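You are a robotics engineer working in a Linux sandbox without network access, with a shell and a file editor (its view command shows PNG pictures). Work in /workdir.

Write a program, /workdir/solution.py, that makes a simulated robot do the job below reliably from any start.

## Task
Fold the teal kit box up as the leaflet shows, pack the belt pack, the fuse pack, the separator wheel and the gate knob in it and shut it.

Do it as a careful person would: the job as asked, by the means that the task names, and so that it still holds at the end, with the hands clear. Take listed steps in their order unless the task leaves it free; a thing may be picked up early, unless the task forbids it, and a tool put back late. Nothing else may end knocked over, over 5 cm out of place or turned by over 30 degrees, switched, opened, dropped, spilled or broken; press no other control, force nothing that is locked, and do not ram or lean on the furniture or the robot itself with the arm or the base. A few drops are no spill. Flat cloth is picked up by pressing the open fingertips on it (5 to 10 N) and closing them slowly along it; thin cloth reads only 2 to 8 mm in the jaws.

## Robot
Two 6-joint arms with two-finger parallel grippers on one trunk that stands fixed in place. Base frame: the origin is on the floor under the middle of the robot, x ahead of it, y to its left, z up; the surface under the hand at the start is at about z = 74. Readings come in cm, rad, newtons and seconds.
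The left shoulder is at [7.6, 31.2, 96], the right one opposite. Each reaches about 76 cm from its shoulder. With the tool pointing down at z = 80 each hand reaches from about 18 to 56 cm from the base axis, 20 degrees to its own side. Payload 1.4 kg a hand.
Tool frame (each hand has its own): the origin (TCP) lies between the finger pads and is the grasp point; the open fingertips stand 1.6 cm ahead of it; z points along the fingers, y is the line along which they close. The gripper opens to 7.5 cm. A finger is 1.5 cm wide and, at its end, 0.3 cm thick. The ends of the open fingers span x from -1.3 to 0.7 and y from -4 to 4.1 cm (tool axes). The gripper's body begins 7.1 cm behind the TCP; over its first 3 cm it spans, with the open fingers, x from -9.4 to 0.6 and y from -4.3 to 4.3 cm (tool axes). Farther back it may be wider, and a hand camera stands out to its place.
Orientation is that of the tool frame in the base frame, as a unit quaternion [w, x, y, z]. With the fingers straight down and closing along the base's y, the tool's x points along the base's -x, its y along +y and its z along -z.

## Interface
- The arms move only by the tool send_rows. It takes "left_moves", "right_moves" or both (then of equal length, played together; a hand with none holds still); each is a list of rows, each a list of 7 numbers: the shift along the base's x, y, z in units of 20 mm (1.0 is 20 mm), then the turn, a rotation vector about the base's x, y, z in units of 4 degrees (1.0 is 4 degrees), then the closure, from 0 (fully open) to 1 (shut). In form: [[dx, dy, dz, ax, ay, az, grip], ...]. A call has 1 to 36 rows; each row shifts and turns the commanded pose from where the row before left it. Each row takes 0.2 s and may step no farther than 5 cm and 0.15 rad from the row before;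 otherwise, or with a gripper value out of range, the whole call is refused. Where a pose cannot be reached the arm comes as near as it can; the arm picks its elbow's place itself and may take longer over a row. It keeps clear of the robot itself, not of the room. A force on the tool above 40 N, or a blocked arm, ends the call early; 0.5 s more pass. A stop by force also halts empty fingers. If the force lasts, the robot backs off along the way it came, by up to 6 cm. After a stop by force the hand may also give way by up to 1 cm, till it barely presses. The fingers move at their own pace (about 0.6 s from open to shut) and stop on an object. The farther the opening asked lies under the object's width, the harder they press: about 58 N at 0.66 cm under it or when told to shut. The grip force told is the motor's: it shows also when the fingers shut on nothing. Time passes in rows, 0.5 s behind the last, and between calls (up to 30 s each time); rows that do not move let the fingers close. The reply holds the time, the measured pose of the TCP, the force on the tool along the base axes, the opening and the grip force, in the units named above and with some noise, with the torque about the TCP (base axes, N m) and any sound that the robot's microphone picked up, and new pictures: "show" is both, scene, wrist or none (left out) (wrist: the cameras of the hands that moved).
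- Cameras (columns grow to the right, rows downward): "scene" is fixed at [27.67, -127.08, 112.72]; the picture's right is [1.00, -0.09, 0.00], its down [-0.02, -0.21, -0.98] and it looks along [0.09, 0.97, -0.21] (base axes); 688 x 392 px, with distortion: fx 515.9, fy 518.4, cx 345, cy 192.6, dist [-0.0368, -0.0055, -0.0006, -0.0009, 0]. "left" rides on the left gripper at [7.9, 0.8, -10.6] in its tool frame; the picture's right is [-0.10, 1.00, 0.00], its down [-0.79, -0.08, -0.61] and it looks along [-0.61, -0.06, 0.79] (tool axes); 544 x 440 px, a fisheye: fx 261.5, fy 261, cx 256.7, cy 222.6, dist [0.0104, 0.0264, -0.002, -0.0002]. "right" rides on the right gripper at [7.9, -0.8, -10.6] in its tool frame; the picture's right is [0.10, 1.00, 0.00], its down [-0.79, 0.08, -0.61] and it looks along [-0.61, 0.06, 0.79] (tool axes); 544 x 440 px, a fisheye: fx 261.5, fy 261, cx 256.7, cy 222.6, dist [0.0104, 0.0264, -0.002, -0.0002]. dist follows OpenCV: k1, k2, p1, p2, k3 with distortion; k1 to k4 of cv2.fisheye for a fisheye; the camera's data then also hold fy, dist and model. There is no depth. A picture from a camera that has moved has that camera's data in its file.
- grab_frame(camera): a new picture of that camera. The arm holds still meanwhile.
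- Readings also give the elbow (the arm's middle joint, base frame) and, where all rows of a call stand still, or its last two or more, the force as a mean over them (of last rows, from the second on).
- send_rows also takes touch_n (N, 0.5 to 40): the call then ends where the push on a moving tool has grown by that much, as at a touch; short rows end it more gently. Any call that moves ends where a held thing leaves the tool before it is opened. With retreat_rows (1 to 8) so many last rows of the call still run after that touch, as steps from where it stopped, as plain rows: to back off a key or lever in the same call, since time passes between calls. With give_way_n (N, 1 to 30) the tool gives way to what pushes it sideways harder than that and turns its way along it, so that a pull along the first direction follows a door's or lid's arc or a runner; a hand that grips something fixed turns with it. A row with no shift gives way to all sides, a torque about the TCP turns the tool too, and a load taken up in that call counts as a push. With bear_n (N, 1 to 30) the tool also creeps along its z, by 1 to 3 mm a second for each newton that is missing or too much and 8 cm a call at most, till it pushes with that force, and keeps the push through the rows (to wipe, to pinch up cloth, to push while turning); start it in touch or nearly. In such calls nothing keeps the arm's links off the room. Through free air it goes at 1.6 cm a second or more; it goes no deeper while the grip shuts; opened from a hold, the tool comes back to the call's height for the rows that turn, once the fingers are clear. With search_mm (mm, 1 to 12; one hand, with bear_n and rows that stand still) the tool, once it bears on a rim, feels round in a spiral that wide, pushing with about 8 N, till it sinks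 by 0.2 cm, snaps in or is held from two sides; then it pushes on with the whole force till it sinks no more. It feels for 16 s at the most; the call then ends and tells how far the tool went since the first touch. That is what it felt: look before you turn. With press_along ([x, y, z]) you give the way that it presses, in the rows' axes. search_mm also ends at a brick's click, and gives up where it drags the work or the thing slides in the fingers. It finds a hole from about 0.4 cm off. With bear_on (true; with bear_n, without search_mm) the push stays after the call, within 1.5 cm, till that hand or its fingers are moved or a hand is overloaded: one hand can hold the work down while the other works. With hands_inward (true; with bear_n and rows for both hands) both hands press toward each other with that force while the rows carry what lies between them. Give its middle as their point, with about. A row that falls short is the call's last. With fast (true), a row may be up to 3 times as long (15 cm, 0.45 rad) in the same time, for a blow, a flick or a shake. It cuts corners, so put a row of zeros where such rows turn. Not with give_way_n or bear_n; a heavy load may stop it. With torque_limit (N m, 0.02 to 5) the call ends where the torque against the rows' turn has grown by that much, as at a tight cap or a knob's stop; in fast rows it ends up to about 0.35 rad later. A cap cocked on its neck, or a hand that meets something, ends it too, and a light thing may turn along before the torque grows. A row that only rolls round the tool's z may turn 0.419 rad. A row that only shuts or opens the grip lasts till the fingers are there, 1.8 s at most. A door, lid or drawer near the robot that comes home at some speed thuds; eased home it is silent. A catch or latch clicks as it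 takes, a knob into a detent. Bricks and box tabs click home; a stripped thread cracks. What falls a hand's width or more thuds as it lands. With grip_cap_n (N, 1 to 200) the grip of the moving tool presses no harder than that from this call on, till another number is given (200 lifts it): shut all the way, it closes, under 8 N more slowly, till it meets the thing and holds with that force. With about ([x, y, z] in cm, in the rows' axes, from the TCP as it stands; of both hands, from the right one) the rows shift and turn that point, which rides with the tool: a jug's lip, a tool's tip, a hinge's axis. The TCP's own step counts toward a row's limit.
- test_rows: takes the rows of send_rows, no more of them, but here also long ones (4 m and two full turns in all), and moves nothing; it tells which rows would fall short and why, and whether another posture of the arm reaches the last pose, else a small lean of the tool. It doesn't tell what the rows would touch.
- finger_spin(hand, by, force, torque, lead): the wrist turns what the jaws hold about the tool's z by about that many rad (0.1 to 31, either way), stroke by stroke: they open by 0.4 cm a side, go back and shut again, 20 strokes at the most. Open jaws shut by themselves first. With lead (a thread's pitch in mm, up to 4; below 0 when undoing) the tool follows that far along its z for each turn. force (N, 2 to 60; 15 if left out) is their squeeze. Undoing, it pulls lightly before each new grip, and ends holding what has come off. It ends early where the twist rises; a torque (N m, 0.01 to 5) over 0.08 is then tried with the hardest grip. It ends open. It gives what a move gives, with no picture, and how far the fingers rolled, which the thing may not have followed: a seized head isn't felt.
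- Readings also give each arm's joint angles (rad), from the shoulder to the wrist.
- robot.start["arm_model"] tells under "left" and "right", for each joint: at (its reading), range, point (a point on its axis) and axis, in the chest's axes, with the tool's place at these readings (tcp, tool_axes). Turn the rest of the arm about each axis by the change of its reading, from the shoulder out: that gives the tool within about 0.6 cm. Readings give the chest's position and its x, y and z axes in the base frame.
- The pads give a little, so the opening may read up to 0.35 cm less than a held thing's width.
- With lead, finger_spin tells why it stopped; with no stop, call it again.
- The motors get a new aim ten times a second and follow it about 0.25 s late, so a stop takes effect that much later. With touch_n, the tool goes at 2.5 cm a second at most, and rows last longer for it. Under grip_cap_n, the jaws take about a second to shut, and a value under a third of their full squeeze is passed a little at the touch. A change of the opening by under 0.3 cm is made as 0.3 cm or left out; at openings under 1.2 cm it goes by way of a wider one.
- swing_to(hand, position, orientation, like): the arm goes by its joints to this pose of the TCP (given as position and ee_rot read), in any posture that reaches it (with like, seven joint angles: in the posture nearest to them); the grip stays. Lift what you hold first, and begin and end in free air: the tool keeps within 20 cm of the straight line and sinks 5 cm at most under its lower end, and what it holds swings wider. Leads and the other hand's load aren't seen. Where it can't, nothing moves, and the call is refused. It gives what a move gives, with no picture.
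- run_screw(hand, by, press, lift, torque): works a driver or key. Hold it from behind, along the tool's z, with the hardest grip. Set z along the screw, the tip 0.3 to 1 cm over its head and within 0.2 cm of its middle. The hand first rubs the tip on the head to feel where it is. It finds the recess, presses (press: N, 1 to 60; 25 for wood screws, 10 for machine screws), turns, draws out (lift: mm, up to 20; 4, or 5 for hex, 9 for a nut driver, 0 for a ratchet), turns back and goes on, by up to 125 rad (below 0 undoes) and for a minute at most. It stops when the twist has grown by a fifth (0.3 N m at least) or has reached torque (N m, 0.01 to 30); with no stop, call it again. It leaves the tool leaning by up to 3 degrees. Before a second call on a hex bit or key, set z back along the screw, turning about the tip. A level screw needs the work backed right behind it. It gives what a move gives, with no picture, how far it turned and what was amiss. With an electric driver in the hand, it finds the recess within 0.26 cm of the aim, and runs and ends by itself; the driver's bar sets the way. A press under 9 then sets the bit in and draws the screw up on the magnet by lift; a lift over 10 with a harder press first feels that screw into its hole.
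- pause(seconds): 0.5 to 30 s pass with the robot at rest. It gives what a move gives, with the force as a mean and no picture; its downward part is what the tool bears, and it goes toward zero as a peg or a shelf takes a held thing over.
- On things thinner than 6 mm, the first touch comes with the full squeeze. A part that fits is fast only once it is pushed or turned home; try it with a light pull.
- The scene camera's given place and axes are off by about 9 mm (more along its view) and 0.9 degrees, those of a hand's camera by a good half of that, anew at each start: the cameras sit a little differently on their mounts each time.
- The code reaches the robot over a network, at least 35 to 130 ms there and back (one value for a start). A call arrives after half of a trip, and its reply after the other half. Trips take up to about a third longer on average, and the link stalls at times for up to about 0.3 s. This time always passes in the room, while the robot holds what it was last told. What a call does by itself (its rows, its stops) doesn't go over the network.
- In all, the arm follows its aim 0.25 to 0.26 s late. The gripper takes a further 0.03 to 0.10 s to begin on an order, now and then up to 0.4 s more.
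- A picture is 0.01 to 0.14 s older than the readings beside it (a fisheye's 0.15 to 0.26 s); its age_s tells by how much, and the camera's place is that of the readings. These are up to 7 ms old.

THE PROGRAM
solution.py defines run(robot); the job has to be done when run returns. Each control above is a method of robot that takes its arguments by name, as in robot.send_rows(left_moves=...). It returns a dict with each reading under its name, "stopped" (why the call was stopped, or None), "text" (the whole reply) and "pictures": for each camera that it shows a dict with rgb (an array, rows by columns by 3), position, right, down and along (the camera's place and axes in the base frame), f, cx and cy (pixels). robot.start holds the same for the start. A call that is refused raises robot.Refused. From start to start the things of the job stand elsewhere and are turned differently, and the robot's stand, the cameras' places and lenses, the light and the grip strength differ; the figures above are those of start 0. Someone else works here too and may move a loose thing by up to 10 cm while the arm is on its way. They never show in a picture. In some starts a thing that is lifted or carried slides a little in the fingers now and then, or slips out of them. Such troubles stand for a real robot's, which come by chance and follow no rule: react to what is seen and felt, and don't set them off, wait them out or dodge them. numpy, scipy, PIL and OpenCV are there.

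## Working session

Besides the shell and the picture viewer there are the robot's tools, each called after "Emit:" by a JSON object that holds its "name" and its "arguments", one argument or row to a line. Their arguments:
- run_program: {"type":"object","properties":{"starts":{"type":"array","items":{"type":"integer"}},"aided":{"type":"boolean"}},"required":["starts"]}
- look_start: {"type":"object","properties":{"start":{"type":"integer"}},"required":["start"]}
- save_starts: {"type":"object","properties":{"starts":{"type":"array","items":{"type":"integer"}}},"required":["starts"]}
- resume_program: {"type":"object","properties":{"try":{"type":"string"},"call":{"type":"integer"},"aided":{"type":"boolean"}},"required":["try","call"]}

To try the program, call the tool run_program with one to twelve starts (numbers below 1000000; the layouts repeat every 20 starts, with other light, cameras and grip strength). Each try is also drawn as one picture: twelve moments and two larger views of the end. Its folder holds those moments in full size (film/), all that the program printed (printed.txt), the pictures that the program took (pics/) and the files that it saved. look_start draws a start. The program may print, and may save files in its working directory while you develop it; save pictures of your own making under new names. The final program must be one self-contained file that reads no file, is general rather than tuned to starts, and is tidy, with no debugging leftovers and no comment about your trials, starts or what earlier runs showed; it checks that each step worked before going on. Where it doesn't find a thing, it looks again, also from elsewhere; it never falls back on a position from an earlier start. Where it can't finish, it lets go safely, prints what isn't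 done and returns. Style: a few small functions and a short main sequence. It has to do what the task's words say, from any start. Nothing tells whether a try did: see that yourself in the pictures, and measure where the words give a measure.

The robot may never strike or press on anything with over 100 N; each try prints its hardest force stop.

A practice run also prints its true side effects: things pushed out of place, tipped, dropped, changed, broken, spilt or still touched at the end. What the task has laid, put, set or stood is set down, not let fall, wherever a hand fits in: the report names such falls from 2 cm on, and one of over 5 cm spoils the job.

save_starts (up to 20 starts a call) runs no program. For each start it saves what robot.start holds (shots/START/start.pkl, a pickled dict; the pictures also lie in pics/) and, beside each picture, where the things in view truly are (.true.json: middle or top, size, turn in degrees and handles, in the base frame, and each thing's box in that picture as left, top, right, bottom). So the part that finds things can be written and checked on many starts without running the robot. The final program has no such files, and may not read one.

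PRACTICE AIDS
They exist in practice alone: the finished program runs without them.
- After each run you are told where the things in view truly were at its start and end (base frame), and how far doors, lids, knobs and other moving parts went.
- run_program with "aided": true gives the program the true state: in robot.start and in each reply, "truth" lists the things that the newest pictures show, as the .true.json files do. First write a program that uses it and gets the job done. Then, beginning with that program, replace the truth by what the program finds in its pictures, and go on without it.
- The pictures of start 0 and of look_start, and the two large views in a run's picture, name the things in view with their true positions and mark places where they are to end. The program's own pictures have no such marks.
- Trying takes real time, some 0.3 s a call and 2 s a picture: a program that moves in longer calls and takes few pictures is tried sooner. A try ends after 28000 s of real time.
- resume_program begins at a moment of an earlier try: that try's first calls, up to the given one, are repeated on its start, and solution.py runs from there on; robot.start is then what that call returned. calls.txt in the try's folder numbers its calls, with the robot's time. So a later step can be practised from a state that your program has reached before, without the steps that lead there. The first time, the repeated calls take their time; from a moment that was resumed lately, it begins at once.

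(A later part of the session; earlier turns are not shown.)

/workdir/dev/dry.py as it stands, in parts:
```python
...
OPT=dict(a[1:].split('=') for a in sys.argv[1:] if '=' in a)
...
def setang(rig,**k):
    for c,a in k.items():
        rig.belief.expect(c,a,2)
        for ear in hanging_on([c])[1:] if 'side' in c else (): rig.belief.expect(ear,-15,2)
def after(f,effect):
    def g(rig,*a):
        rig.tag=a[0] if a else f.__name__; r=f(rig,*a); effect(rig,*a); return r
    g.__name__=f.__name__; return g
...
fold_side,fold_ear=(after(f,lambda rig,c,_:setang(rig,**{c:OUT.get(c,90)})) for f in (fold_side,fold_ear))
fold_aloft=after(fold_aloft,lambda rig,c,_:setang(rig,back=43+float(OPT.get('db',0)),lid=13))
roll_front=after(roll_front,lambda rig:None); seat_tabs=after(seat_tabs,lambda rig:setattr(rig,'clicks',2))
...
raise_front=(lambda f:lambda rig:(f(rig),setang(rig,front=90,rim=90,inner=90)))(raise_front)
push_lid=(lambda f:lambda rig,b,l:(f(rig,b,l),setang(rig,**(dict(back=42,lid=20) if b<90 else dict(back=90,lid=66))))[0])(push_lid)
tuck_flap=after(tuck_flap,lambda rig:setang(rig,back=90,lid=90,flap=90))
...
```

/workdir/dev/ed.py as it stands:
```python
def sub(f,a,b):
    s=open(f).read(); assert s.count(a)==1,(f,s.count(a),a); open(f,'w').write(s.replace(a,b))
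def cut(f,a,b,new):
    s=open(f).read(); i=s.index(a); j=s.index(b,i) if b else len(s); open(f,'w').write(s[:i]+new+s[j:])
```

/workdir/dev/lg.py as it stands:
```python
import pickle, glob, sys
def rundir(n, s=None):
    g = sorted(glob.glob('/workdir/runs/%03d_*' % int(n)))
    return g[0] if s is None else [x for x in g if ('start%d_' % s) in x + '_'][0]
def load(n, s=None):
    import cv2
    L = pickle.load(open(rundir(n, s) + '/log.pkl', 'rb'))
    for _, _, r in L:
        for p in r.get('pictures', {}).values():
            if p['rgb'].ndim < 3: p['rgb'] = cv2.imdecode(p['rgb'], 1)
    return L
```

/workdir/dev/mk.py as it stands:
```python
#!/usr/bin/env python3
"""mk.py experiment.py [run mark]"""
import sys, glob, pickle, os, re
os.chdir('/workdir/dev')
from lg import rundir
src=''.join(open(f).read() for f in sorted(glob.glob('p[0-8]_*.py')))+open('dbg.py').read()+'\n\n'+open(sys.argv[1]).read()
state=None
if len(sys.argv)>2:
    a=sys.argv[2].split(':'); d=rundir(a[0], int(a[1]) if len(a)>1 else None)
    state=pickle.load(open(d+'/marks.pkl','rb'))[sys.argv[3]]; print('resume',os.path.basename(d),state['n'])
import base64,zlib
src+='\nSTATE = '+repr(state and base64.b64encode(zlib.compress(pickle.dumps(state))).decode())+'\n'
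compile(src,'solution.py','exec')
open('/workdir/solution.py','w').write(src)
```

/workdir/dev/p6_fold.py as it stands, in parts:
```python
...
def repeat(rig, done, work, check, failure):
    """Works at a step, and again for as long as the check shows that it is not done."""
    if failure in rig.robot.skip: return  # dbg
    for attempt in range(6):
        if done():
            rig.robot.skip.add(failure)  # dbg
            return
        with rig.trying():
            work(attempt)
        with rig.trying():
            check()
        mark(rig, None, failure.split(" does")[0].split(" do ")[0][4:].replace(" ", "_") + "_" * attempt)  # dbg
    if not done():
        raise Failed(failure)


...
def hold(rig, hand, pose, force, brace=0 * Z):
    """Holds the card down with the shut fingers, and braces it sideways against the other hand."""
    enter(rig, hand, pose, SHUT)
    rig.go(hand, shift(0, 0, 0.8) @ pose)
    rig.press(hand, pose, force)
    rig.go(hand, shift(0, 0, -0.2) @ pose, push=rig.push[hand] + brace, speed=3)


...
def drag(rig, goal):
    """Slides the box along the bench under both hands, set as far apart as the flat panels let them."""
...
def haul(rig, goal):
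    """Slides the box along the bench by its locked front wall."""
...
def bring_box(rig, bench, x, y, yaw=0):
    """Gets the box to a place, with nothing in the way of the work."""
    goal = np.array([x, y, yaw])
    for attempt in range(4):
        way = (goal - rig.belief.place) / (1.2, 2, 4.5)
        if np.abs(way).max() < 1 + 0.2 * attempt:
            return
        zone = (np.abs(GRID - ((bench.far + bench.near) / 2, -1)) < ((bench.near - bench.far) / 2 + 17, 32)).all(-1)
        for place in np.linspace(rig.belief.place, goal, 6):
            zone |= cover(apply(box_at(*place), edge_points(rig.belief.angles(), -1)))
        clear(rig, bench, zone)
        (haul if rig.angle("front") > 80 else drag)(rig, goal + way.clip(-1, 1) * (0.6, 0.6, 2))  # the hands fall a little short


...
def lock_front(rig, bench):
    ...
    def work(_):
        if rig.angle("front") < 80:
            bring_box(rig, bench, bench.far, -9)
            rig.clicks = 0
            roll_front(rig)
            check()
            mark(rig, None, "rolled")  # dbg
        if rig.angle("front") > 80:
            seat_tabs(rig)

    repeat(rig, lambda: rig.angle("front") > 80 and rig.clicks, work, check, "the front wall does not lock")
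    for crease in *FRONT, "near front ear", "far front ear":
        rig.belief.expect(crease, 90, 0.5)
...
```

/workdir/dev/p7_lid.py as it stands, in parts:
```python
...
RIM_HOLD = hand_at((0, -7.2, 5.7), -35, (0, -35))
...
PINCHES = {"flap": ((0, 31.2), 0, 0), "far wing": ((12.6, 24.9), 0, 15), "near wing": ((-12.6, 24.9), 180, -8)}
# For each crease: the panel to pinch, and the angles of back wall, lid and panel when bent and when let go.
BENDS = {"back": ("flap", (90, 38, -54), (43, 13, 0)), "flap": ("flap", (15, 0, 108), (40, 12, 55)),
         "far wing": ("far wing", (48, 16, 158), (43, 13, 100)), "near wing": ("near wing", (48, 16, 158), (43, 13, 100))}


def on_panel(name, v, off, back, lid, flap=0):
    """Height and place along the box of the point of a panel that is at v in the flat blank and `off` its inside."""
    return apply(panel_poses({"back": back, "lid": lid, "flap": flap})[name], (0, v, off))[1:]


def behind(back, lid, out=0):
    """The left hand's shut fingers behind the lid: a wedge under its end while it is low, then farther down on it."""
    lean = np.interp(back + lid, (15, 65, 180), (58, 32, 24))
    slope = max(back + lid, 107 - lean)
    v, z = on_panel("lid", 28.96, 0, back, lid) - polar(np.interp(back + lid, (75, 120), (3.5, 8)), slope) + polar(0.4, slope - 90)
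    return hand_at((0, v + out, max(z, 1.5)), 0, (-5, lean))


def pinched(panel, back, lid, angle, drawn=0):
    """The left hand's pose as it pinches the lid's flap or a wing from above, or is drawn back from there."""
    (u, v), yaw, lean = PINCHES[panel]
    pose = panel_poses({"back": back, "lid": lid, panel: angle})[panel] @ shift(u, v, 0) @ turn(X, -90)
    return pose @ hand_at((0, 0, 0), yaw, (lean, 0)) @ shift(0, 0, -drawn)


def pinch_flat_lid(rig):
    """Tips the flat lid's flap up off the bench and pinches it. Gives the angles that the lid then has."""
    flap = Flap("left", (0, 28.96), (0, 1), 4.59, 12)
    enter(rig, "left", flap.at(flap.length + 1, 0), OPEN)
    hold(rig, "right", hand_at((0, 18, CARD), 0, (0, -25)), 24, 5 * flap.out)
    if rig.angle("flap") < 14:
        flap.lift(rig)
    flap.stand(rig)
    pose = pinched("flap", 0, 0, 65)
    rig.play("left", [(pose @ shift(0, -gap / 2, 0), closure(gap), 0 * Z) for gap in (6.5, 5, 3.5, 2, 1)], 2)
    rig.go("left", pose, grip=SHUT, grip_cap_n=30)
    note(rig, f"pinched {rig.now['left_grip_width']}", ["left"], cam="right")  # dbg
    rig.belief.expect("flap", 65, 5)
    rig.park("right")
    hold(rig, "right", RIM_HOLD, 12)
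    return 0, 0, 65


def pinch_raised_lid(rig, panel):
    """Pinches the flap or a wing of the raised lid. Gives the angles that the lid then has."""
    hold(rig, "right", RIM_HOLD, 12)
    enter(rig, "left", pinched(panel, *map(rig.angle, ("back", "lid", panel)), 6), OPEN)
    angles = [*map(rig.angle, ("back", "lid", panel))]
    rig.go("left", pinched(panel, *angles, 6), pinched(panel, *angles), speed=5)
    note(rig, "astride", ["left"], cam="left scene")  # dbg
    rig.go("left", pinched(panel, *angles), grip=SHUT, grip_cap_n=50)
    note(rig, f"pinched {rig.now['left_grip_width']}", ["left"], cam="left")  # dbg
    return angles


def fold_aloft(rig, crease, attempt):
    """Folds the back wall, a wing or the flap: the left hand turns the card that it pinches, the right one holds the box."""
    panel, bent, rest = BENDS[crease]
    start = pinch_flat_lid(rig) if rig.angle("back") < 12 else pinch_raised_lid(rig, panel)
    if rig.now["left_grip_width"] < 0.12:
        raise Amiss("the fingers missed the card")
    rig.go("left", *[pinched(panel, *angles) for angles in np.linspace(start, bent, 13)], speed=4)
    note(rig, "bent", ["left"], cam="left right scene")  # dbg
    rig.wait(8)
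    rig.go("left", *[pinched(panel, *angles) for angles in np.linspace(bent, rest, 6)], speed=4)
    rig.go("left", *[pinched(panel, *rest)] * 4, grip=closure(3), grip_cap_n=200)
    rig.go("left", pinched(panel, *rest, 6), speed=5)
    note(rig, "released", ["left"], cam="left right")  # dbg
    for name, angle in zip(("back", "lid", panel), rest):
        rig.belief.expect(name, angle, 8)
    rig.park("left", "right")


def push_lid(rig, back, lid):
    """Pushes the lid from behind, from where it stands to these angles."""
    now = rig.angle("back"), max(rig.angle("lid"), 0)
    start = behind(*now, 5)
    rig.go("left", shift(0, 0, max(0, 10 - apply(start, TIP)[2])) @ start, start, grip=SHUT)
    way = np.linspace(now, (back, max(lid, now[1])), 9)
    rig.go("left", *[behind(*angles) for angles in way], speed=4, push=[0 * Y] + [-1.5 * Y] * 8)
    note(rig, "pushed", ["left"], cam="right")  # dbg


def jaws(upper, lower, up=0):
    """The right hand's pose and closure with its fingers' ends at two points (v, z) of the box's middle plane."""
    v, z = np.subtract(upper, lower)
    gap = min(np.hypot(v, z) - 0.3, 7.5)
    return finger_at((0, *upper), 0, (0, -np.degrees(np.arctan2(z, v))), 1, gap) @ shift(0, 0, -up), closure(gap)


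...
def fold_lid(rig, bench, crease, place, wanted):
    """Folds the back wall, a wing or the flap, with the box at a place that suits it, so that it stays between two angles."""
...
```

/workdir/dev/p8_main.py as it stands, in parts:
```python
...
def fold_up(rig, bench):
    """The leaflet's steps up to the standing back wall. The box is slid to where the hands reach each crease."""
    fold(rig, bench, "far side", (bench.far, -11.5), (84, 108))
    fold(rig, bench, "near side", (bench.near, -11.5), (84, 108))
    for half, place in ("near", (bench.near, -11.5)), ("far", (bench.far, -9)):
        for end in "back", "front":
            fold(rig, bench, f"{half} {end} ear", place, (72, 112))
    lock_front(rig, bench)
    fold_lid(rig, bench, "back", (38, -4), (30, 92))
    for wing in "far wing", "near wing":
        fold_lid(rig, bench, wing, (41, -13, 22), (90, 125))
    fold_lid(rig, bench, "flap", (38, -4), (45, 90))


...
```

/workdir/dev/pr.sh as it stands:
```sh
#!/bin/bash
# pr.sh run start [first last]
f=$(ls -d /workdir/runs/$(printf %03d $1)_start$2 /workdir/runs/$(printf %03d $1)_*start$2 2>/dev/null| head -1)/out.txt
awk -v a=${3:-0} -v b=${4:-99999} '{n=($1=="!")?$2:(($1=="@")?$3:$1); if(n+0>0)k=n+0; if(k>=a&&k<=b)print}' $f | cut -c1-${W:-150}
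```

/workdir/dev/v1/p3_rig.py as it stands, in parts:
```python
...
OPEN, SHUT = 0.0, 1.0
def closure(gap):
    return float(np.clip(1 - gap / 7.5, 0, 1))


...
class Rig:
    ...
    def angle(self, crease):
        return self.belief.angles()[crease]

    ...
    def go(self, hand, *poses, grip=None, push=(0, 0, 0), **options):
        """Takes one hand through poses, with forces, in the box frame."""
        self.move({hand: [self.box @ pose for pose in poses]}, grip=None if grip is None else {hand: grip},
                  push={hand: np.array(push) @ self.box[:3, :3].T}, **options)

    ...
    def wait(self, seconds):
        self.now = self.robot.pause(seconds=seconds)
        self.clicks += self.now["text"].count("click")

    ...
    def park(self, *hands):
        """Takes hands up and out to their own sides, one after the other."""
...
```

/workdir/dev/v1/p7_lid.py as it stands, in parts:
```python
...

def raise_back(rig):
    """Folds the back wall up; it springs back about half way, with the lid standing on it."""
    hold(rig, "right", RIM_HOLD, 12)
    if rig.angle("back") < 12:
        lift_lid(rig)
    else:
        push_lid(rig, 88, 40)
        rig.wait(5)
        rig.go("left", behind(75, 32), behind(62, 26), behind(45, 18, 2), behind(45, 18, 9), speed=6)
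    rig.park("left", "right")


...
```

```bash
cd /workdir/dev && cat v1/p8_main.py | head -24 && python3 - <<'EOF'
from ed import *
f='p7_lid.py'
cut(f,'# For each crease: the panel to pinch','def on_panel','''# For each crease: the panel to pinch, and the angles of back wall, lid and panel when bent and when let go.
BENDS = {"back": ("flap", (90, 38, -54), (43, 13, 0)),
         "far wing": ("far wing", (48, 16, 162), (43, 13, 100)),
         "near wing": ("near wing", (48, 16, 162), (43, 13, 100)),
         "flap": ("flap", (24, 0, 105), (24, 10, 55))}


''')
sub(f,'''6), OPEN)
    angles = [*map(rig.angle, ("back", "lid", panel))]
    rig.go("left", pinched(panel, *angles, 6), pinched(panel, *angles), speed=5)''','''6), OPEN)
    angles = [*map(rig.angle, ("back", "lid", panel))]
    rig.go("left", pinched(panel, *angles, 6), pinched(panel, *angles), grip=closure(4.5), speed=5)''')
sub(f,'''    start = pinch_flat_lid(rig) if rig.angle("back") < 12 else pinch_raised_lid(rig, panel)
''','''    bent = np.add(bent, (0, 0, min(3 * attempt, 6)))
    start = pinch_flat_lid(rig) if is_flat(rig) and panel == "flap" else pinch_raised_lid(rig, panel)
''')
sub(f,'''def pinch_flat_lid(rig):''','''def is_flat(rig):
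    return rig.angle("back") + rig.angle("lid") < 12


def pinch_flat_lid(rig):''')
sub(f,'''    start = behind(*now, 5)
''','''    start = behind(*now, 5 if rig.angle("flap") > 30 else 9)
''')
sub(f,'''def jaws(upper''','''def raise_back(rig):
    """Pushes the back wall up from ajar. It springs back about half way, with the lid standing on it."""
    hold(rig, "right", RIM_HOLD, 12)
    push_lid(rig, 88, 40)
    rig.wait(5)
    rig.go("left", behind(75, 32), behind(62, 26), behind(45, 18, 2), behind(45, 18, 9), speed=6)
    rig.park("left", "right")


def jaws(upper''')
sub(f,'''        fold_aloft(rig, crease, attempt)

''','''        if crease == "back" and not is_flat(rig):
            raise_back(rig)
        else:
            fold_aloft(rig, crease, attempt)

''')
f='p6_fold.py'
sub(f,'''        (haul if rig.angle("front") > 80 else drag)(rig, goal + way.clip(-1, 1) * (0.6, 0.6, 2))  # the hands fall a little short
''','''        if rig.angle("front") > 80:
            haul(rig, goal)
        else:
            drag(rig, goal + way.clip(-1, 1) * (0.6, 0.6, 2))  # the hands fall a little short
''')
sub(f,'''    if failure in rig.robot.skip: return  # dbg''','''    if failure in rig.robot.skip and "the back does" not in failure: return  # dbg''')
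f='p8_main.py'
sub(f,'''(41, -13, 22), (90, 125))
    fold_lid(rig, bench, "flap", (38, -4), (45, 90))
''','''(min(bench.near + 0.5, 42), -13, 22), (90, 125))
    fold_lid(rig, bench, "flap", (38, -4), (45, 90))
    fold_lid(rig, bench, "back", (38, -4), (30, 92))  # again, as the work on the flap presses it down
''')
sub(f,'"""The leaflet\'s steps up to the standing back wall. The box is slid to where the hands reach each crease."""','"""The leaflet\'s steps in their order, but for the last. The box is slid to where the hands reach each crease."""')
f='dry.py'
sub(f,'''fold_aloft=after(fold_aloft,lambda rig,c,_:setang(rig,back=43+float(OPT.get('db',0)),lid=13))''','''fold_aloft=after(fold_aloft,lambda rig,c,_:setang(rig,back=18 if c=='flap' else 39+float(OPT.get('db',0)),lid=15))''')
sub(f,'''dict(back=42,lid=20) if b<90''','''dict(back=42,lid=20) if b<90''')
EOF
./dall.sh -lid >/dev/null; cat /tmp/d1.txt /tmp/d2.txt | awk '/^start/{p=0; print} /-----/{p=1; next} p&&!/calls|slid/' | cut -c1-200 | head -120
```

```text
# ---------------------------------------------------------------- the job

def fold_up(rig, bench):
    """The leaflet's steps up to the standing back wall. The box is slid to where the hands reach each crease."""
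    fold(rig, bench, "far side", (bench.far, -11.5), (84, 108))
    fold(rig, bench, "near side", (bench.near, -11.5), (84, 108))
    for half, place in ("near", (bench.near, -11.5)), ("far", (bench.far, -9)):
        for end in "back", "front":
            fold(rig, bench, f"{half} {end} ear", place, (72, 112))
    lock_front(rig, bench)
    fold(rig, bench, "far wing", (bench.far, -9), (90, 115))
    fold(rig, bench, "near wing", (bench.near, -10.5), (90, 115))
    fold(rig, bench, "flap", (39.5, -10.5), (55, 90))
    work_lid(rig, bench, raise_back, lambda: rig.angle("back") > 30, "the back wall does not stay up")


def shut(rig, bench):
    work_lid(rig, bench, tuck_flap, lambda: min(map(rig.angle, LID)) > 82, "the lid does not stay shut")


def job(rig, bench):  # dbg
    fold_up(rig, bench)  # dbg
start 0
  start bring_box:122>haul:98 rows 1 {'card': (-0.3, 0, 'right', 'front')}
  back fold_aloft:76>pinch_flat_lid:48>lift:169 rows 6 {'apart': (3.5, 5, 'aim', 24, 11)}
  back fold_aloft:76>pinch_flat_lid:48>lift:173 rows 8 {'apart': (4.2, 0, 'aim', 25, 11)}
  back fold_aloft:76>pinch_flat_lid:49>stand:179 rows 12 {'apart': (3.9, 11, 'aim', 28, 11)}
  back fold_aloft:76>pinch_flat_lid:56>hold:36 rows 2 {'card': (0.2, 1, 'right', 'front')}
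  back fold_aloft:88>park:178 rows 15 {'lim': (3, 6, 'left', 3)}
  back fold_aloft:88>park:178 rows 22 {'card': (-0.1, 0, 'right', 'front')}
  back bring_box:122>haul:98 rows 1 {'card': (-0.3, 0, 'right', 'front')}
  far wing fold_aloft:76>pinch_raised_lid:62>hold:35>enter:29 rows 13 {'lim': (0, 10, 'right', 3)}
  far wing fold_aloft:76>pinch_raised_lid:62>hold:36 rows 2 {'card': (0.3, 1, 'right', 'front')}
  far wing fold_aloft:76>pinch_raised_lid:67 rows 1 {'card': (-0.2, 0, 'left', 'far wing')}
  far wing fold_aloft:88>park:178 rows 17 {'card': (-0.1, 0, 'right', 'front')}
  near wing fold_aloft:76>pinch_raised_lid:62>hold:35>enter:29 rows 13 {'lim': (0, 10, 'right', 3)}
  near wing fold_aloft:76>pinch_raised_lid:62>hold:36 rows 2 {'card': (0.3, 1, 'right', 'front')}
  near wing fold_aloft:76>pinch_raised_lid:65 rows 12 {'plate': (1.2, 11, 'aim', 'left')}
  near wing fold_aloft:76>pinch_raised_lid:67 rows 1 {'card': (-0.2, 0, 'left', 'near wing')}
  near wing fold_aloft:88>park:178 rows 17 {'card': (-0.1, 0, 'right', 'front')}
  near wing bring_box:122>haul:98 rows 1 {'card': (-0.3, 0, 'right', 'inner')}
  flap fold_aloft:76>pinch_raised_lid:62>hold:36 rows 2 {'card': (0.3, 1, 'right', 'front')}
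  flap fold_aloft:76>pinch_raised_lid:63>enter:29 rows 11 {'lim': (3, 6, 'left', 3)}
  flap fold_aloft:76>pinch_raised_lid:67 rows 1 {'card': (-0.2, 0, 'left', 'flap')}
  flap fold_aloft:79 rows 25 {'card': (-1.6, 24, 'left', 'far wing')}
  flap fold_aloft:82 rows 11 {'card': (-1.6, 0, 'left', 'far wing')}
  flap fold_aloft:83 rows 4 {'card': (-0.8, 0, 'left', 'flap')}
  flap fold_aloft:88>park:178 rows 22 {'card': (-0.1, 0, 'right', 'front')}
  flap raise_back:103>hold:36 rows 2 {'card': (0.3, 1, 'right', 'front')}
  flap raise_back:106 rows 22 {'card': (-0.5, 4, 'left', 'flap')}
  flap raise_back:107>park:178 rows 18 {'lim': (4, 10, 'left', 3)}
  flap raise_back:107>park:178 rows 22 {'card': (-0.1, 0, 'right', 'front')}
start 1
start 2
start 3
start 4
  far wing fold_aloft:76>pinch_raised_lid:62>hold:35>enter:29 rows 13 {'lim': (2, 8, 'right', 3)}
  near wing fold_aloft:76>pinch_raised_lid:62>hold:35>enter:29 rows 13 {'lim': (2, 8, 'right', 3)}
  near wing fold_aloft:76>pinch_raised_lid:65 rows 12 {'plate': (0.4, 11, 'aim', 'left')}
  near wing fold_aloft:76>pinch_raised_lid:67 rows 1 {'plate': (1.6, 0, 'aim', 'left'), 'card': (-0.2, 0, 'left', 'near wing')}
  near wing fold_aloft:79 rows 36 {'plate': (1.6, 0, 'aim', 'left')}
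start 5
start 6
start 7
start 8
start 9
start 10
  start bring_box:122>haul:98 rows 1 {'card': (-0.3, 0, 'right', 'front')}
  back fold_aloft:76>pinch_flat_lid:48>lift:169 rows 6 {'apart': (3.5, 5, 'aim', 24, 11)}
  back fold_aloft:76>pinch_flat_lid:48>lift:173 rows 8 {'apart': (4.2, 0, 'aim', 25, 11)}
  back fold_aloft:76>pinch_flat_lid:49>stand:179 rows 12 {'apart': (3.9, 11, 'aim', 28, 11)}
  back fold_aloft:76>pinch_flat_lid:56>hold:36 rows 2 {'card': (0.2, 1, 'right', 'front')}
  back fold_aloft:88>park:178 rows 15 {'lim': (3, 6, 'left', 3)}
  back fold_aloft:88>park:178 rows 22 {'card': (-0.1, 0, 'right', 'front')}
  back bring_box:122>haul:98 rows 1 {'card': (-0.3, 0, 'right', 'front')}
  far wing fold_aloft:76>pinch_raised_lid:62>hold:35>enter:29 rows 13 {'lim': (0, 10, 'right', 3)}
  far wing fold_aloft:76>pinch_raised_lid:62>hold:36 rows 2 {'card': (0.3, 1, 'right', 'front')}
  far wing fold_aloft:76>pinch_raised_lid:67 rows 1 {'card': (-0.2, 0, 'left', 'far wing')}
  far wing fold_aloft:88>park:178 rows 17 {'card': (-0.1, 0, 'right', 'front')}
  near wing fold_aloft:76>pinch_raised_lid:62>hold:35>enter:29 rows 13 {'lim': (0, 10, 'right', 3)}
  near wing fold_aloft:76>pinch_raised_lid:62>hold:36 rows 2 {'card': (0.3, 1, 'right', 'front')}
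  near wing fold_aloft:76>pinch_raised_lid:65 rows 12 {'plate': (1.2, 11, 'aim', 'left')}
  near wing fold_aloft:76>pinch_raised_lid:67 rows 1 {'card': (-0.2, 0, 'left', 'near wing')}
  near wing fold_aloft:88>park:178 rows 17 {'card': (-0.1, 0, 'right', 'front')}
  near wing bring_box:122>haul:98 rows 1 {'card': (-0.3, 0, 'right', 'inner')}
  flap fold_aloft:76>pinch_raised_lid:62>hold:36 rows 2 {'card': (0.3, 1, 'right', 'front')}
  flap fold_aloft:76>pinch_raised_lid:63>enter:29 rows 11 {'lim': (3, 6, 'left', 3)}
  flap fold_aloft:76>pinch_raised_lid:67 rows 1 {'card': (-0.2, 0, 'left', 'flap')}
  flap fold_aloft:79 rows 25 {'card': (-1.6, 24, 'left', 'far wing')}
  flap fold_aloft:82 rows 11 {'card': (-1.6, 0, 'left', 'far wing')}
  flap fold_aloft:83 rows 4 {'card': (-0.8, 0, 'left', 'flap')}
  flap fold_aloft:88>park:178 rows 22 {'card': (-0.1, 0, 'right', 'front')}
  flap raise_back:103>hold:36 rows 2 {'card': (0.3, 1, 'right', 'front')}
  flap raise_back:106 rows 22 {'card': (-0.5, 4, 'left', 'flap')}
  flap raise_back:107>park:178 rows 18 {'lim': (4, 10, 'left', 3)}
  flap raise_back:107>park:178 rows 22 {'card': (-0.1, 0, 'right', 'front')}
start 11
start 12
start 13
start 14
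start 15
start 16
start 17
start 18
start 19
```

```bash
cd /workdir/dev && cat all.py && ./mk.py all.py
```

```text
main = job
```

Emit:
{"name": "run_program", "arguments": {
  "starts": [24,42,45,51],
  "aided": true
}}

```text
start 24: the program ran to its end; ended at 646 s after 383 calls; force stops 0; side effects: none; picture: runs/078_start24/film.png
truly, at the start (base frame, cm): teal kit box middle [33.3, -13.9, 74.1], turned -15.0 degrees; belt pack middle [60.4, 22.3, 74.9], turned 111.0 degrees; teal kit box inside top [33.3, -13.8, 74.3], turned -15.0 degrees; fuse pack middle [32.4, 26.3, 74.8], turned -98.0 degrees; separator wheel middle [61.7, -35.4, 74.9], turned 74.0 degrees; gate knob middle [22.6, -47.1, 75.0], turned 166.0 degrees; teal kit box front wall middle [30.5, -24.5, 74.1], turned to -0.0 degrees (shut 90.0, open 0.0); teal kit box left back ear middle [24.0, -0.4, 74.1], turned to 0.0 degrees (shut 90.0, open 0.0); teal kit box wall top middle [29.8, -27.5, 74.1], turned to -0.0 degrees (shut 90.0, open 0.0); teal kit box inner wall middle [29.0, -30.4, 74.1], turned to -0.0 degrees (shut 90.0, open 0.0); teal kit box left lid wing middle [27.7, 9.9, 74.1], turned to 0.0 degrees (shut 90.0, open 0.0); teal kit box back wall middle [36.0, -3.4, 74.1], turned to -0.0 degrees (shut 90.0, open 0.0); teal kit box right front ear middle [42.6, -27.5, 74.1], turned to -0.0 degrees (shut 90.0, open 0.0); teal kit box lid middle [38.6, 6.7, 74.1], turned to 0.0 degrees (shut 90.0, open 0.0); teal kit box left front ear middle [18.6, -21.2, 74.1], turned to -0.0 degrees (shut 90.0, open 0.0); teal kit box left side middle [21.2, -10.8, 74.1], turned to 0.0 degrees (shut 90.0, open 0.0)
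truly, at the end (base frame, cm): teal kit box middle [36.5, -8.7, 74.2], turned 1.0 degrees; belt pack middle [52.0, 37.2, 74.9], turned 127.0 degrees; teal kit box inside top [36.5, -8.5, 74.3], turned 1.0 degrees; fuse pack middle [38.2, 37.1, 74.8], turned -81.0 degrees; separator wheel middle [51.5, -37.3, 74.9], turned 57.0 degrees; gate knob middle [37.8, -47.5, 75.0], turned 168.0 degrees; teal kit box inner wall middle [36.7, -25.7, 74.2], turned to 0.3 degrees (shut 90.0, open 0.0); teal kit box lid flap middle [36.1, 22.6, 74.2], turned to 0.2 degrees (shut 90.0, open 0.0); teal kit box wall top middle [36.7, -22.7, 74.2], turned to -0.2 degrees (shut 90.0, open 0.0); teal kit box front wall middle [36.6, -19.6, 74.2], turned to -0.0 degrees (shut 90.0, open 0.0); teal kit box left front ear middle [29.3, -16.7, 77.4], turned to 88.5 degrees (shut 90.0, open 0.0); teal kit box right front ear middle [48.3, -18.8, 76.6], turned to -34.7 degrees (shut 90.0, open 0.0); teal kit box lid middle [36.2, 12.7, 74.1], turned to 0.0 degrees (shut 90.0, open 0.0); teal kit box right lid wing middle [47.5, 13.1, 74.2], turned to 0.2 degrees (shut 90.0, open 0.0); teal kit box left lid wing middle [24.9, 12.9, 74.2], turned to 0.2 degrees (shut 90.0, open 0.0); teal kit box left side middle [26.3, -8.8, 76.9], turned to 78.8 degrees (shut 90.0, open 0.0)
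truly, parts that move: teal kit box front wall turns from 90 (shut) to 0 (open) degrees: -0 at the start, -0.1 to 0.1 on the way, -0 at the end; teal kit box left back ear turns from 90 (shut) to 0 (open) degrees: 0 at the start, -30.8 to 172 on the way, 88.4 at the end; teal kit box wall top turns from 90 (shut) to 0 (open) degrees: -0 at the start, -0.3 to -0 on the way, -0.2 at the end; teal kit box inner wall turns from 90 (shut) to 0 (open) degrees: -0 at the start, -0 to 0.4 on the way, 0.3 at the end; teal kit box left lid wing turns from 90 (shut) to 0 (open) degrees: 0 at the start, 0 to 0.2 on the way, 0.2 at the end; teal kit box back wall turns from 90 (shut) to 0 (open) degrees: -0 at the start, -0.1 to 0.1 on the way, -0 at the end; teal kit box right front ear turns from 90 (shut) to 0 (open) degrees: -0 at the start, -65.8 to -0 on the way, -34.7 at the end; teal kit box lid turns from 90 (shut) to 0 (open) degrees: 0 at the start, -0.1 to 0.1 on the way, 0 at the end
Again: the box is not as expected.
Again: the box is not as expected.
Again: the box is not as expected.
Again: the box is not as expected.
Again: the box is not as expected.
Again: the box is not as expected.
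FAILED ['run:1735', 'job:1603', 'fold_up:1589', 'fold:1407', 'repeat:1046'] Failed('the far front ear does not stay folded')

start 42: the program ran to its end; ended at 1082 s after 623 calls; force stops 0; side effects: none; picture: runs/078_start42/film.png
truly, at the start (base frame, cm): teal kit box middle [35.8, -1.5, 74.1], turned -3.0 degrees; belt pack middle [41.7, 39.2, 74.9], turned 58.0 degrees; teal kit box inside top [35.8, -1.3, 74.3], turned -3.0 degrees; fuse pack middle [33.6, 51.9, 74.8], turned 39.0 degrees; separator wheel middle [38.2, -34.1, 74.9], turned 90.0 degrees; gate knob middle [55.0, -11.4, 75.0], turned -49.0 degrees; teal kit box lid middle [37.1, 19.8, 74.1], turned to 0.0 degrees (shut 90.0, open 0.0); teal kit box back wall middle [36.5, 9.4, 74.1], turned to -0.0 degrees (shut 90.0, open 0.0); teal kit box left lid wing middle [25.8, 20.8, 74.1], turned to 0.0 degrees (shut 90.0, open 0.0); teal kit box lid flap middle [37.7, 29.7, 74.1], turned to 0.0 degrees (shut 90.0, open 0.0); teal kit box right lid wing middle [48.4, 19.4, 74.1], turned to 0.0 degrees (shut 90.0, open 0.0); teal kit box left back ear middle [24.1, 10.0, 74.1], turned to 0.0 degrees (shut 90.0, open 0.0); teal kit box right back ear middle [48.8, 8.5, 74.1], turned to 0.0 degrees (shut 90.0, open 0.0); teal kit box left side middle [23.4, -0.8, 74.1], turned to 0.0 degrees (shut 90.0, open 0.0); teal kit box right side middle [48.2, -2.3, 74.1], turned to 0.0 degrees (shut 90.0, open 0.0); teal kit box inner wall middle [34.8, -18.5, 74.1], turned to -0.0 degrees (shut 90.0, open 0.0)
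truly, at the end (base frame, cm): teal kit box middle [43.2, -12.3, 74.1], turned 21.0 degrees; belt pack middle [41.7, 39.2, 74.9], turned 58.0 degrees; teal kit box inside top [43.2, -12.1, 74.3], turned 21.0 degrees; fuse pack middle [36.9, 51.8, 74.8], turned 39.0 degrees; separator wheel middle [38.3, -35.9, 74.9], turned 81.0 degrees; gate knob middle [52.4, -36.8, 75.0], turned -78.0 degrees; teal kit box left front ear middle [39.8, -22.0, 76.9], turned to 89.6 degrees (shut 90.0, open 0.0); teal kit box wall top middle [46.1, -19.6, 79.7], turned to 87.9 degrees (shut 90.0, open 0.0); teal kit box front wall middle [46.2, -19.9, 76.9], turned to 89.5 degrees (shut 90.0, open 0.0); teal kit box inner wall middle [45.9, -19.2, 77.0], turned to 91.3 degrees (shut 90.0, open 0.0); teal kit box left side middle [34.2, -15.8, 76.9], turned to 89.2 degrees (shut 90.0, open 0.0); teal kit box lid flap middle [34.9, 9.1, 91.6], turned to -18.5 degrees (shut 90.0, open 0.0); teal kit box right front ear middle [52.3, -17.2, 76.8], turned to 89.6 degrees (shut 90.0, open 0.0); teal kit box left back ear middle [34.1, -7.3, 76.9], turned to 88.2 degrees (shut 90.0, open 0.0); teal kit box right lid wing middle [46.2, 5.2, 85.4], turned to 94.4 degrees (shut 90.0, open 0.0); teal kit box lid middle [37.2, 3.4, 83.9], turned to 16.7 degrees (shut 90.0, open 0.0)
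truly, parts that move: teal kit box lid turns from 90 (shut) to 0 (open) degrees: 0 at the start, -0.4 to 36.8 on the way, 16.7 at the end; teal kit box back wall turns from 90 (shut) to 0 (open) degrees: -0 at the start, -0.1 to 41 on the way, 38.9 at the end; teal kit box left lid wing turns from 90 (shut) to 0 (open) degrees: 0 at the start, 0 to 158.4 on the way, 94.2 at the end; teal kit box lid flap turns from 90 (shut) to 0 (open) degrees: 0 at the start, -52.7 to 72.4 on the way, -18.5 at the end; teal kit box right lid wing turns from 90 (shut) to 0 (open) degrees: 0 at the start, 0 to 158.9 on the way, 94.4 at the end; teal kit box left back ear turns from 90 (shut) to 0 (open) degrees: 0 at the start, -25.8 to 172 on the way, 88.2 at the end; teal kit box right back ear turns from 90 (shut) to 0 (open) degrees: 0 at the start, -68.4 to 172 on the way, 88.5 at the end; teal kit box left side turns from 90 (shut) to 0 (open) degrees: 0 at the start, 0 to 145.6 on the way, 89.2 at the end
Again: the fingers missed the card.
Again: the fingers missed the card.
Again: the fingers missed the card.
Again: the fingers missed the card.
Again: the fingers missed the card.
FAILED ['run:1735', 'job:1603', 'fold_up:1593', 'fold_lid:1577', 'repeat:1046'] Failed('the near wing does not stay folded')

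start 45: the program ran to its end; ended at 1885 s after 1025 calls; force stops 1, the hardest at 46 N; side effects: none; picture: runs/078_start45/film.png
truly, at the start (base frame, cm): teal kit box middle [46.4, -11.5, 74.1], turned 38.0 degrees; belt pack middle [57.7, 38.9, 74.9], turned 67.0 degrees; teal kit box inside top [46.3, -11.4, 74.3], turned 38.0 degrees; fuse pack middle [62.5, 17.1, 74.8], turned 37.0 degrees; separator wheel middle [62.3, -45.1, 74.9], turned 90.0 degrees; gate knob middle [35.8, -42.0, 75.0], turned -61.0 degrees; teal kit box left side middle [36.6, -19.1, 74.1], turned to 0.0 degrees (shut 90.0, open 0.0); teal kit box left front ear middle [43.2, -27.6, 74.1], turned to -0.0 degrees (shut 90.0, open 0.0); teal kit box left back ear middle [30.0, -10.6, 74.1], turned to 0.0 degrees (shut 90.0, open 0.0); teal kit box front wall middle [53.1, -20.2, 74.1], turned to -0.0 degrees (shut 90.0, open 0.0); teal kit box wall top middle [55.0, -22.6, 74.1], turned to -0.0 degrees (shut 90.0, open 0.0); teal kit box back wall middle [39.7, -2.9, 74.1], turned to -0.0 degrees (shut 90.0, open 0.0); teal kit box inner wall middle [56.9, -25.0, 74.1], turned to -0.0 degrees (shut 90.0, open 0.0); teal kit box left lid wing middle [24.2, -1.3, 74.1], turned to 0.0 degrees (shut 90.0, open 0.0); teal kit box lid flap middle [27.3, 13.2, 74.1], turned to 0.0 degrees (shut 90.0, open 0.0); teal kit box right lid wing middle [42.1, 12.6, 74.1], turned to 0.0 degrees (shut 90.0, open 0.0)
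truly, at the end (base frame, cm): teal kit box wall top middle [38.3, -11.7, 79.7], turned to 86.7 degrees (shut 90.0, open 0.0); teal kit box front wall middle [38.3, -12.1, 76.9], turned to 89.5 degrees (shut 90.0, open 0.0); teal kit box inner wall middle [38.3, -11.4, 77.0], turned to 92.6 degrees (shut 90.0, open 0.0); teal kit box lid flap middle [38.3, -10.9, 77.5], turned to 88.0 degrees (shut 90.0, open 0.0); teal kit box back wall middle [38.0, 4.4, 76.9], turned to 87.7 degrees (shut 90.0, open 0.0); teal kit box lid middle [38.1, -3.2, 79.7], turned to 91.7 degrees (shut 90.0, open 0.0); teal kit box left back ear middle [31.2, 3.8, 76.9], turned to 89.5 degrees (shut 90.0, open 0.0); teal kit box left lid wing middle [29.1, -3.7, 77.6], turned to 94.1 degrees (shut 90.0, open 0.0); teal kit box left side middle [28.4, -4.1, 76.9], turned to 89.2 degrees (shut 90.0, open 0.0); teal kit box right side middle [47.7, -3.7, 76.9], turned to 90.9 degrees (shut 90.0, open 0.0)
truly, parts that move: teal kit box left side turns from 90 (shut) to 0 (open) degrees: 0 at the start, 0 to 146 on the way, 89.2 at the end; teal kit box left front ear turns from 90 (shut) to 0 (open) degrees: -0 at the start, -26.8 to 172 on the way, 89.6 at the end; teal kit box left back ear turns from 90 (shut) to 0 (open) degrees: 0 at the start, -26.8 to 172 on the way, 89.5 at the end; teal kit box front wall turns from 90 (shut) to 0 (open) degrees: -0 at the start, -0.1 to 90.5 on the way, 89.5 at the end; teal kit box wall top turns from 90 (shut) to 0 (open) degrees: -0 at the start, -0.4 to 97.3 on the way, 86.7 at the end; teal kit box back wall turns from 90 (shut) to 0 (open) degrees: -0 at the start, -0.3 to 90.5 on the way, 87.7 at the end; teal kit box inner wall turns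 from 90 (shut) to 0 (open) degrees: -0 at the start, -0 to 109.8 on the way, 92.6 at the end; teal kit box left lid wing turns from 90 (shut) to 0 (open) degrees: 0 at the start, 0 to 158.7 on the way, 94.1 at the end
Again: there is nothing under the fingers.
Again: there is nothing under the fingers.
Again: there is nothing under the fingers.
Again: a move was stopped.
Again: the fingers missed the card.
Again: the fingers missed the card.
DONE

start 51: the program ran to its end; ended at 1445 s after 814 calls; force stops 0; side effects: none; picture: runs/078_start51/film.png
truly, at the start (base frame, cm): teal kit box middle [35.7, -9.3, 74.1], turned 33.0 degrees; belt pack middle [51.6, 26.7, 74.9], turned -54.0 degrees; teal kit box inside top [35.6, -9.1, 74.3], turned 33.0 degrees; fuse pack middle [41.0, 25.2, 74.8], turned -150.0 degrees; separator wheel middle [51.6, -45.5, 74.9], turned -73.0 degrees; gate knob middle [26.5, -46.7, 75.0], turned 159.0 degrees; teal kit box lid middle [24.0, 8.6, 74.1], turned to -0.0 degrees (shut 90.0, open 0.0); teal kit box back wall middle [29.7, -0.1, 74.1], turned to -0.0 degrees (shut 90.0, open 0.0); teal kit box left front ear middle [31.2, -25.1, 74.1], turned to -0.0 degrees (shut 90.0, open 0.0); teal kit box wall top middle [43.4, -21.0, 74.1], turned to -0.0 degrees (shut 90.0, open 0.0); teal kit box inner wall middle [45.1, -23.5, 74.1], turned to -0.0 degrees (shut 90.0, open 0.0); teal kit box front wall middle [41.7, -18.4, 74.1], turned to -0.0 degrees (shut 90.0, open 0.0); teal kit box right lid wing middle [33.3, 15.1, 74.1], turned to 0.0 degrees (shut 90.0, open 0.0); teal kit box left lid wing middle [14.3, 2.6, 74.1], turned to 0.0 degrees (shut 90.0, open 0.0); teal kit box right back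 ear middle [40.2, 6.5, 74.1], turned to 0.0 degrees (shut 90.0, open 0.0); teal kit box left back ear middle [19.4, -7.1, 74.1], turned to 0.0 degrees (shut 90.0, open 0.0)
truly, at the end (base frame, cm): teal kit box wall top middle [39.6, -11.5, 79.7], turned to 87.2 degrees (shut 90.0, open 0.0); teal kit box front wall middle [39.6, -11.9, 76.9], turned to 89.5 degrees (shut 90.0, open 0.0); teal kit box left front ear middle [32.8, -11.8, 76.9], turned to 89.6 degrees (shut 90.0, open 0.0); teal kit box inner wall middle [39.6, -11.2, 77.0], turned to 92.1 degrees (shut 90.0, open 0.0); teal kit box lid flap middle [39.5, -10.7, 77.4], turned to 87.7 degrees (shut 90.0, open 0.0); teal kit box back wall middle [38.9, 4.6, 76.9], turned to 87.7 degrees (shut 90.0, open 0.0); teal kit box lid middle [39.2, -3.0, 79.7], turned to 92.1 degrees (shut 90.0, open 0.0); teal kit box left lid wing middle [30.2, -3.7, 77.6], turned to 94.0 degrees (shut 90.0, open 0.0); teal kit box left side middle [29.6, -4.1, 76.9], turned to 89.3 degrees (shut 90.0, open 0.0); teal kit box left back ear middle [32.2, 3.9, 76.9], turned to 89.5 degrees (shut 90.0, open 0.0); teal kit box right side middle [48.9, -3.3, 76.9], turned to 89.6 degrees (shut 90.0, open 0.0); leaflet middle [75.9, -8.7, 87.3], turned -106.0 degrees
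truly, parts that move: teal kit box lid turns from 90 (shut) to 0 (open) degrees: -0 at the start, -0.2 to 92.1 on the way, 92.1 at the end; teal kit box back wall turns from 90 (shut) to 0 (open) degrees: -0 at the start, -0.1 to 90.5 on the way, 87.7 at the end; teal kit box left front ear turns from 90 (shut) to 0 (open) degrees: -0 at the start, -29.4 to 172 on the way, 89.6 at the end; teal kit box wall top turns from 90 (shut) to 0 (open) degrees: -0 at the start, -0.5 to 97.1 on the way, 87.2 at the end; teal kit box inner wall turns from 90 (shut) to 0 (open) degrees: -0 at the start, -0 to 108.7 on the way, 92.1 at the end; teal kit box front wall turns from 90 (shut) to 0 (open) degrees: -0 at the start, -0 to 90.5 on the way, 89.5 at the end; teal kit box right lid wing turns from 90 (shut) to 0 (open) degrees: 0 at the start, 0 to 159.5 on the way, 94.3 at the end; teal kit box left lid wing turns from 90 (shut) to 0 (open) degrees: 0 at the start, 0 to 158.2 on the way, 94 at the end
Again: the fingers missed the card.
Again: the fingers missed the card.
Again: the fingers missed the card.
DONE
```

```bash
cd /workdir/dev && W=200 ./pr.sh 78 24 250; echo ======; W=200 ./pr.sh 78 42 380
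```

```text
255 seen     t 396 box (38.9 -11.8 -0.2) true (39.3 -11.8 0) | nefrea 89/89 | 301/278 275/337 297/358
@ near_front_ear 256
271 dragged  t 416 box (36.1 -8.7 0.9) true (36.5 -8.7 1) |  | 278/315 279/281 293/318
284 ear        l (8.4 3.2 1.2) off (-0.1 -0.2 0.2) F (-8 3 3) | nefrea=89 fasi=82 fabaea=172 (36.5 -8.7 1 0)
291 seen     t 460 box (36.1 -8.7 1) true (36.5 -8.7 1) | fasi 82/82 fabaea 89/89 | 187/170 171/169 218/217
@ far_back_ear 292
Again: the box is not as expected.
306 seen     t 490 box (36.1 -8.7 0.8) true (36.5 -8.7 1) | nesi 79/78 nebaea 88/85 | 80/153 145/152 173/180
@ far_front_ear 307
Again: the box is not as expected.
321 seen     t 520 box (36.2 -8.7 0.7) true (36.5 -8.7 1) |  | 77/158 138/153 172/181
@ far_front_ear_ 322
Again: the box is not as expected.
337 seen     t 551 box (36.1 -8.7 0.7) true (36.5 -8.7 1) |  | 80/158 145/154 173/182
@ far_front_ear__ 338
Again: the box is not as expected.
352 seen     t 582 box (36.1 -8.7 0.7) true (36.5 -8.7 1) |  | 82/158 144/153 173/181
@ far_front_ear___ 353
Again: the box is not as expected.
367 seen     t 612 box (36.1 -8.7 0.7) true (36.5 -8.7 1) |  | 81/159 145/153 173/181
@ far_front_ear____ 368
Again: the box is not as expected.
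382 seen     t 642 box (36.1 -8.7 0.6) true (36.5 -8.7 1) |  | 81/159 145/152 172/180
@ far_front_ear_____ 383
FAILED ['run:1735', 'job:1603', 'fold_up:1589', 'fold:1407', 'repeat:1046'] Failed('the far front ear does not stay folded')
======
384 seen     t 627 box (36.8 -8.5 0.8) true (37.7 -8.2 1) | ri 89/81 nefrea 90/83 fafrea 90/82 | 175/141 197/196 246/248
@ front_wall 385
390 wall 0.9   r (-0.8 -7.8 4.2) off (0 0 0) F (0 0 2)
395 hauled   t 646 box (37.7 -4.2 0.8) true (38.7 -4 1) | ri 88/90 nefrea 90/90 fafrea 90/90 | 247/281 236/285
410 down       l (0 34.7 -0.1) off (0 0.1 0.2) F (-4 -1 10)
414 slid 0     l (-0.1 33.4 -0.1) off (-0.1 -0.2 0.2) F (0 7 6)
416 edge       l (0 33.2 0.6) off (0 -0.3 -0.3) F (0 10 -4)
418 lifted     l (0 31.5 3.6) off (0 -0.1 0) F (1 9 2)
423 pinched 0.23 l (0 29.9 2.2) off (0 0 0.2) F (-4 -1 2) | fl=65 (38.7 -4 1 0)
433 bent       l (0.1 -0.5 20) off (0.1 0.2 0.3) F (-6 6 -1) | li=37 fl=-53 (38.8 -3.8 1 0)
440 released   l (0.2 25.5 23.1) off (0.2 0.1 -0.1) F (-2 -1 -2) | li=17 fl=-9 (38.7 -3.7 1 0)
447 seen     t 751 box (38.1 -4 1.2) true (38.8 -3.9 1) | ba -0/36 li 17/21 fl -9/-5 fasi 91/94 | 179/148 168/176 254/265
@ back 448
453 wall 0.92  r (-0.8 -7.8 4.2) off (0 0 0) F (0 0 1)
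458 hauled   t 774 box (42.3 -13 20.9) true (43.1 -12.6 21) | ri 87/90 li 17/17 fl -9/-7 | 222/279 235/272
469 astride    l (12.7 19.2 12.8) off (0.1 0.3 0.1) F (1 0 2) | ba=39 (43.1 -12.6 21 0)
472 pinched 0.2 l (12.8 18.9 12.8) off (0.2 0.1 0.2) F (-8 3 0) |  (43.1 -12.6 21 0)
475 bent       l (5.9 16.4 14.3) off (-0.2 0.5 -0.3) F (2 -3 1) | li=24 fl=-17 fawi=158 (43.2 -12.2 20 0)
482 released   l (8.7 17.6 20.4) off (0.3 -0.1 -0.2) F (0 -1 -3) | li=15 fawi=94 (43.1 -12.2 20 0)
489 seen     t 831 box (42.1 -12.3 19.6) true (43.1 -12.1 20) | ri 87/90 ba 39/41 li 15/14 fl -18/-15 fawi 94/94 | 201/267 129/140 180/190
@ far_wing 490
500 astride    l (-12.4 19 13) off (0.2 0.4 0.1) F (-1 1 2) |  (43.1 -12.1 20 0)
503 pinched 0.21 l (-12.4 18.8 13.1) off (0.2 0.2 0.1) F (0 1 3) |  (43.1 -12.1 20 0)
506 bent       l (-5.8 16.2 14.6) off (0.2 0.4 -0.1) F (4 -3 2) | li=22 newi=158 (43.1 -12 20 0)
513 released   l (-8.2 18.2 20.3) off (0.3 -0.2 0) F (-1 -2 -2) | li=18 newi=94 (43 -12 20 0)
520 seen     t 892 box (42.1 -12.2 20.3) true (43.1 -12.1 20) | ba 41/38 li 17/18 newi 94/-12 | 187/190 130/137 182/191
@ near_wing 521
532 astride    l (-12.2 19.9 12.3) off (0.3 0.5 0) F (-1 2 2) |  (43.1 -12.1 20 0)
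535 pinched 0.0 l (-12.2 19.7 12.4) off (0.3 0.2 0.1) F (0 0 2) |  (43.1 -12.1 20 0)
Again: the fingers missed the card.
541 seen     t 930 box (42.2 -12.4 20.6) true (43.2 -12.2 21) | newi 94/-12 | 125/178 128/138 179/189
@ near_wing_ 542
552 astride    l (-12.2 19.9 12.3) off (0.3 0.4 0) F (0 2 2) |  (43.1 -12.2 21 0)
555 pinched 0.0 l (-12.2 19.6 12.4) off (0.3 0.1 0.2) F (-1 0 3) |  (43.1 -12.2 21 0)
Again: the fingers missed the card.
561 seen     t 966 box (42.2 -12.4 20.8) true (43.2 -12.2 21) | newi 94/-12 | 124/179 129/140 181/194
@ near_wing__ 562
572 astride    l (-12.3 19.9 12.3) off (0.3 0.4 0) F (-2 1 1) |  (43.2 -12.2 21 0)
575 pinched 0.0 l (-12.3 19.7 12.3) off (0.2 0.2 0) F (0 3 -1) |  (43.2 -12.2 21 0)
Again: the fingers missed the card.
581 seen     t 1003 box (42.3 -12.5 20.9) true (43.3 -12.3 21) | newi 94/-12 | 128/184 129/134 179/187
@ near_wing___ 582
592 astride    l (-12.3 19.9 12.3) off (0.3 0.5 0) F (-1 1 1) |  (43.2 -12.3 21 0)
595 pinched 0.0 l (-12.4 19.7 12.4) off (0.1 0.2 0.2) F (-1 2 1) |  (43.2 -12.3 21 0)
Again: the fingers missed the card.
601 seen     t 1039 box (42.3 -12.5 21) true (43.2 -12.3 21) | newi 94/-12 | 119/182 128/135 179/187
@ near_wing____ 602
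613 astride    l (-12.3 20 12.3) off (0.2 0.5 0.1) F (0 2 1) |  (43.2 -12.3 21 0)
616 pinched 0.0 l (-12.3 19.9 12.3) off (0.2 0.4 0.1) F (-1 3 1) |  (43.2 -12.3 21 0)
Again: the fingers missed the card.
622 seen     t 1076 box (42.3 -12.5 21) true (43.2 -12.3 21) | newi 94/-12 | 126/184 129/136 179/190
@ near_wing_____ 623
FAILED ['run:1735', 'job:1603', 'fold_up:1593', 'fold_lid:1577', 'repeat:1046'] Failed('the near wing does not stay folded')
```

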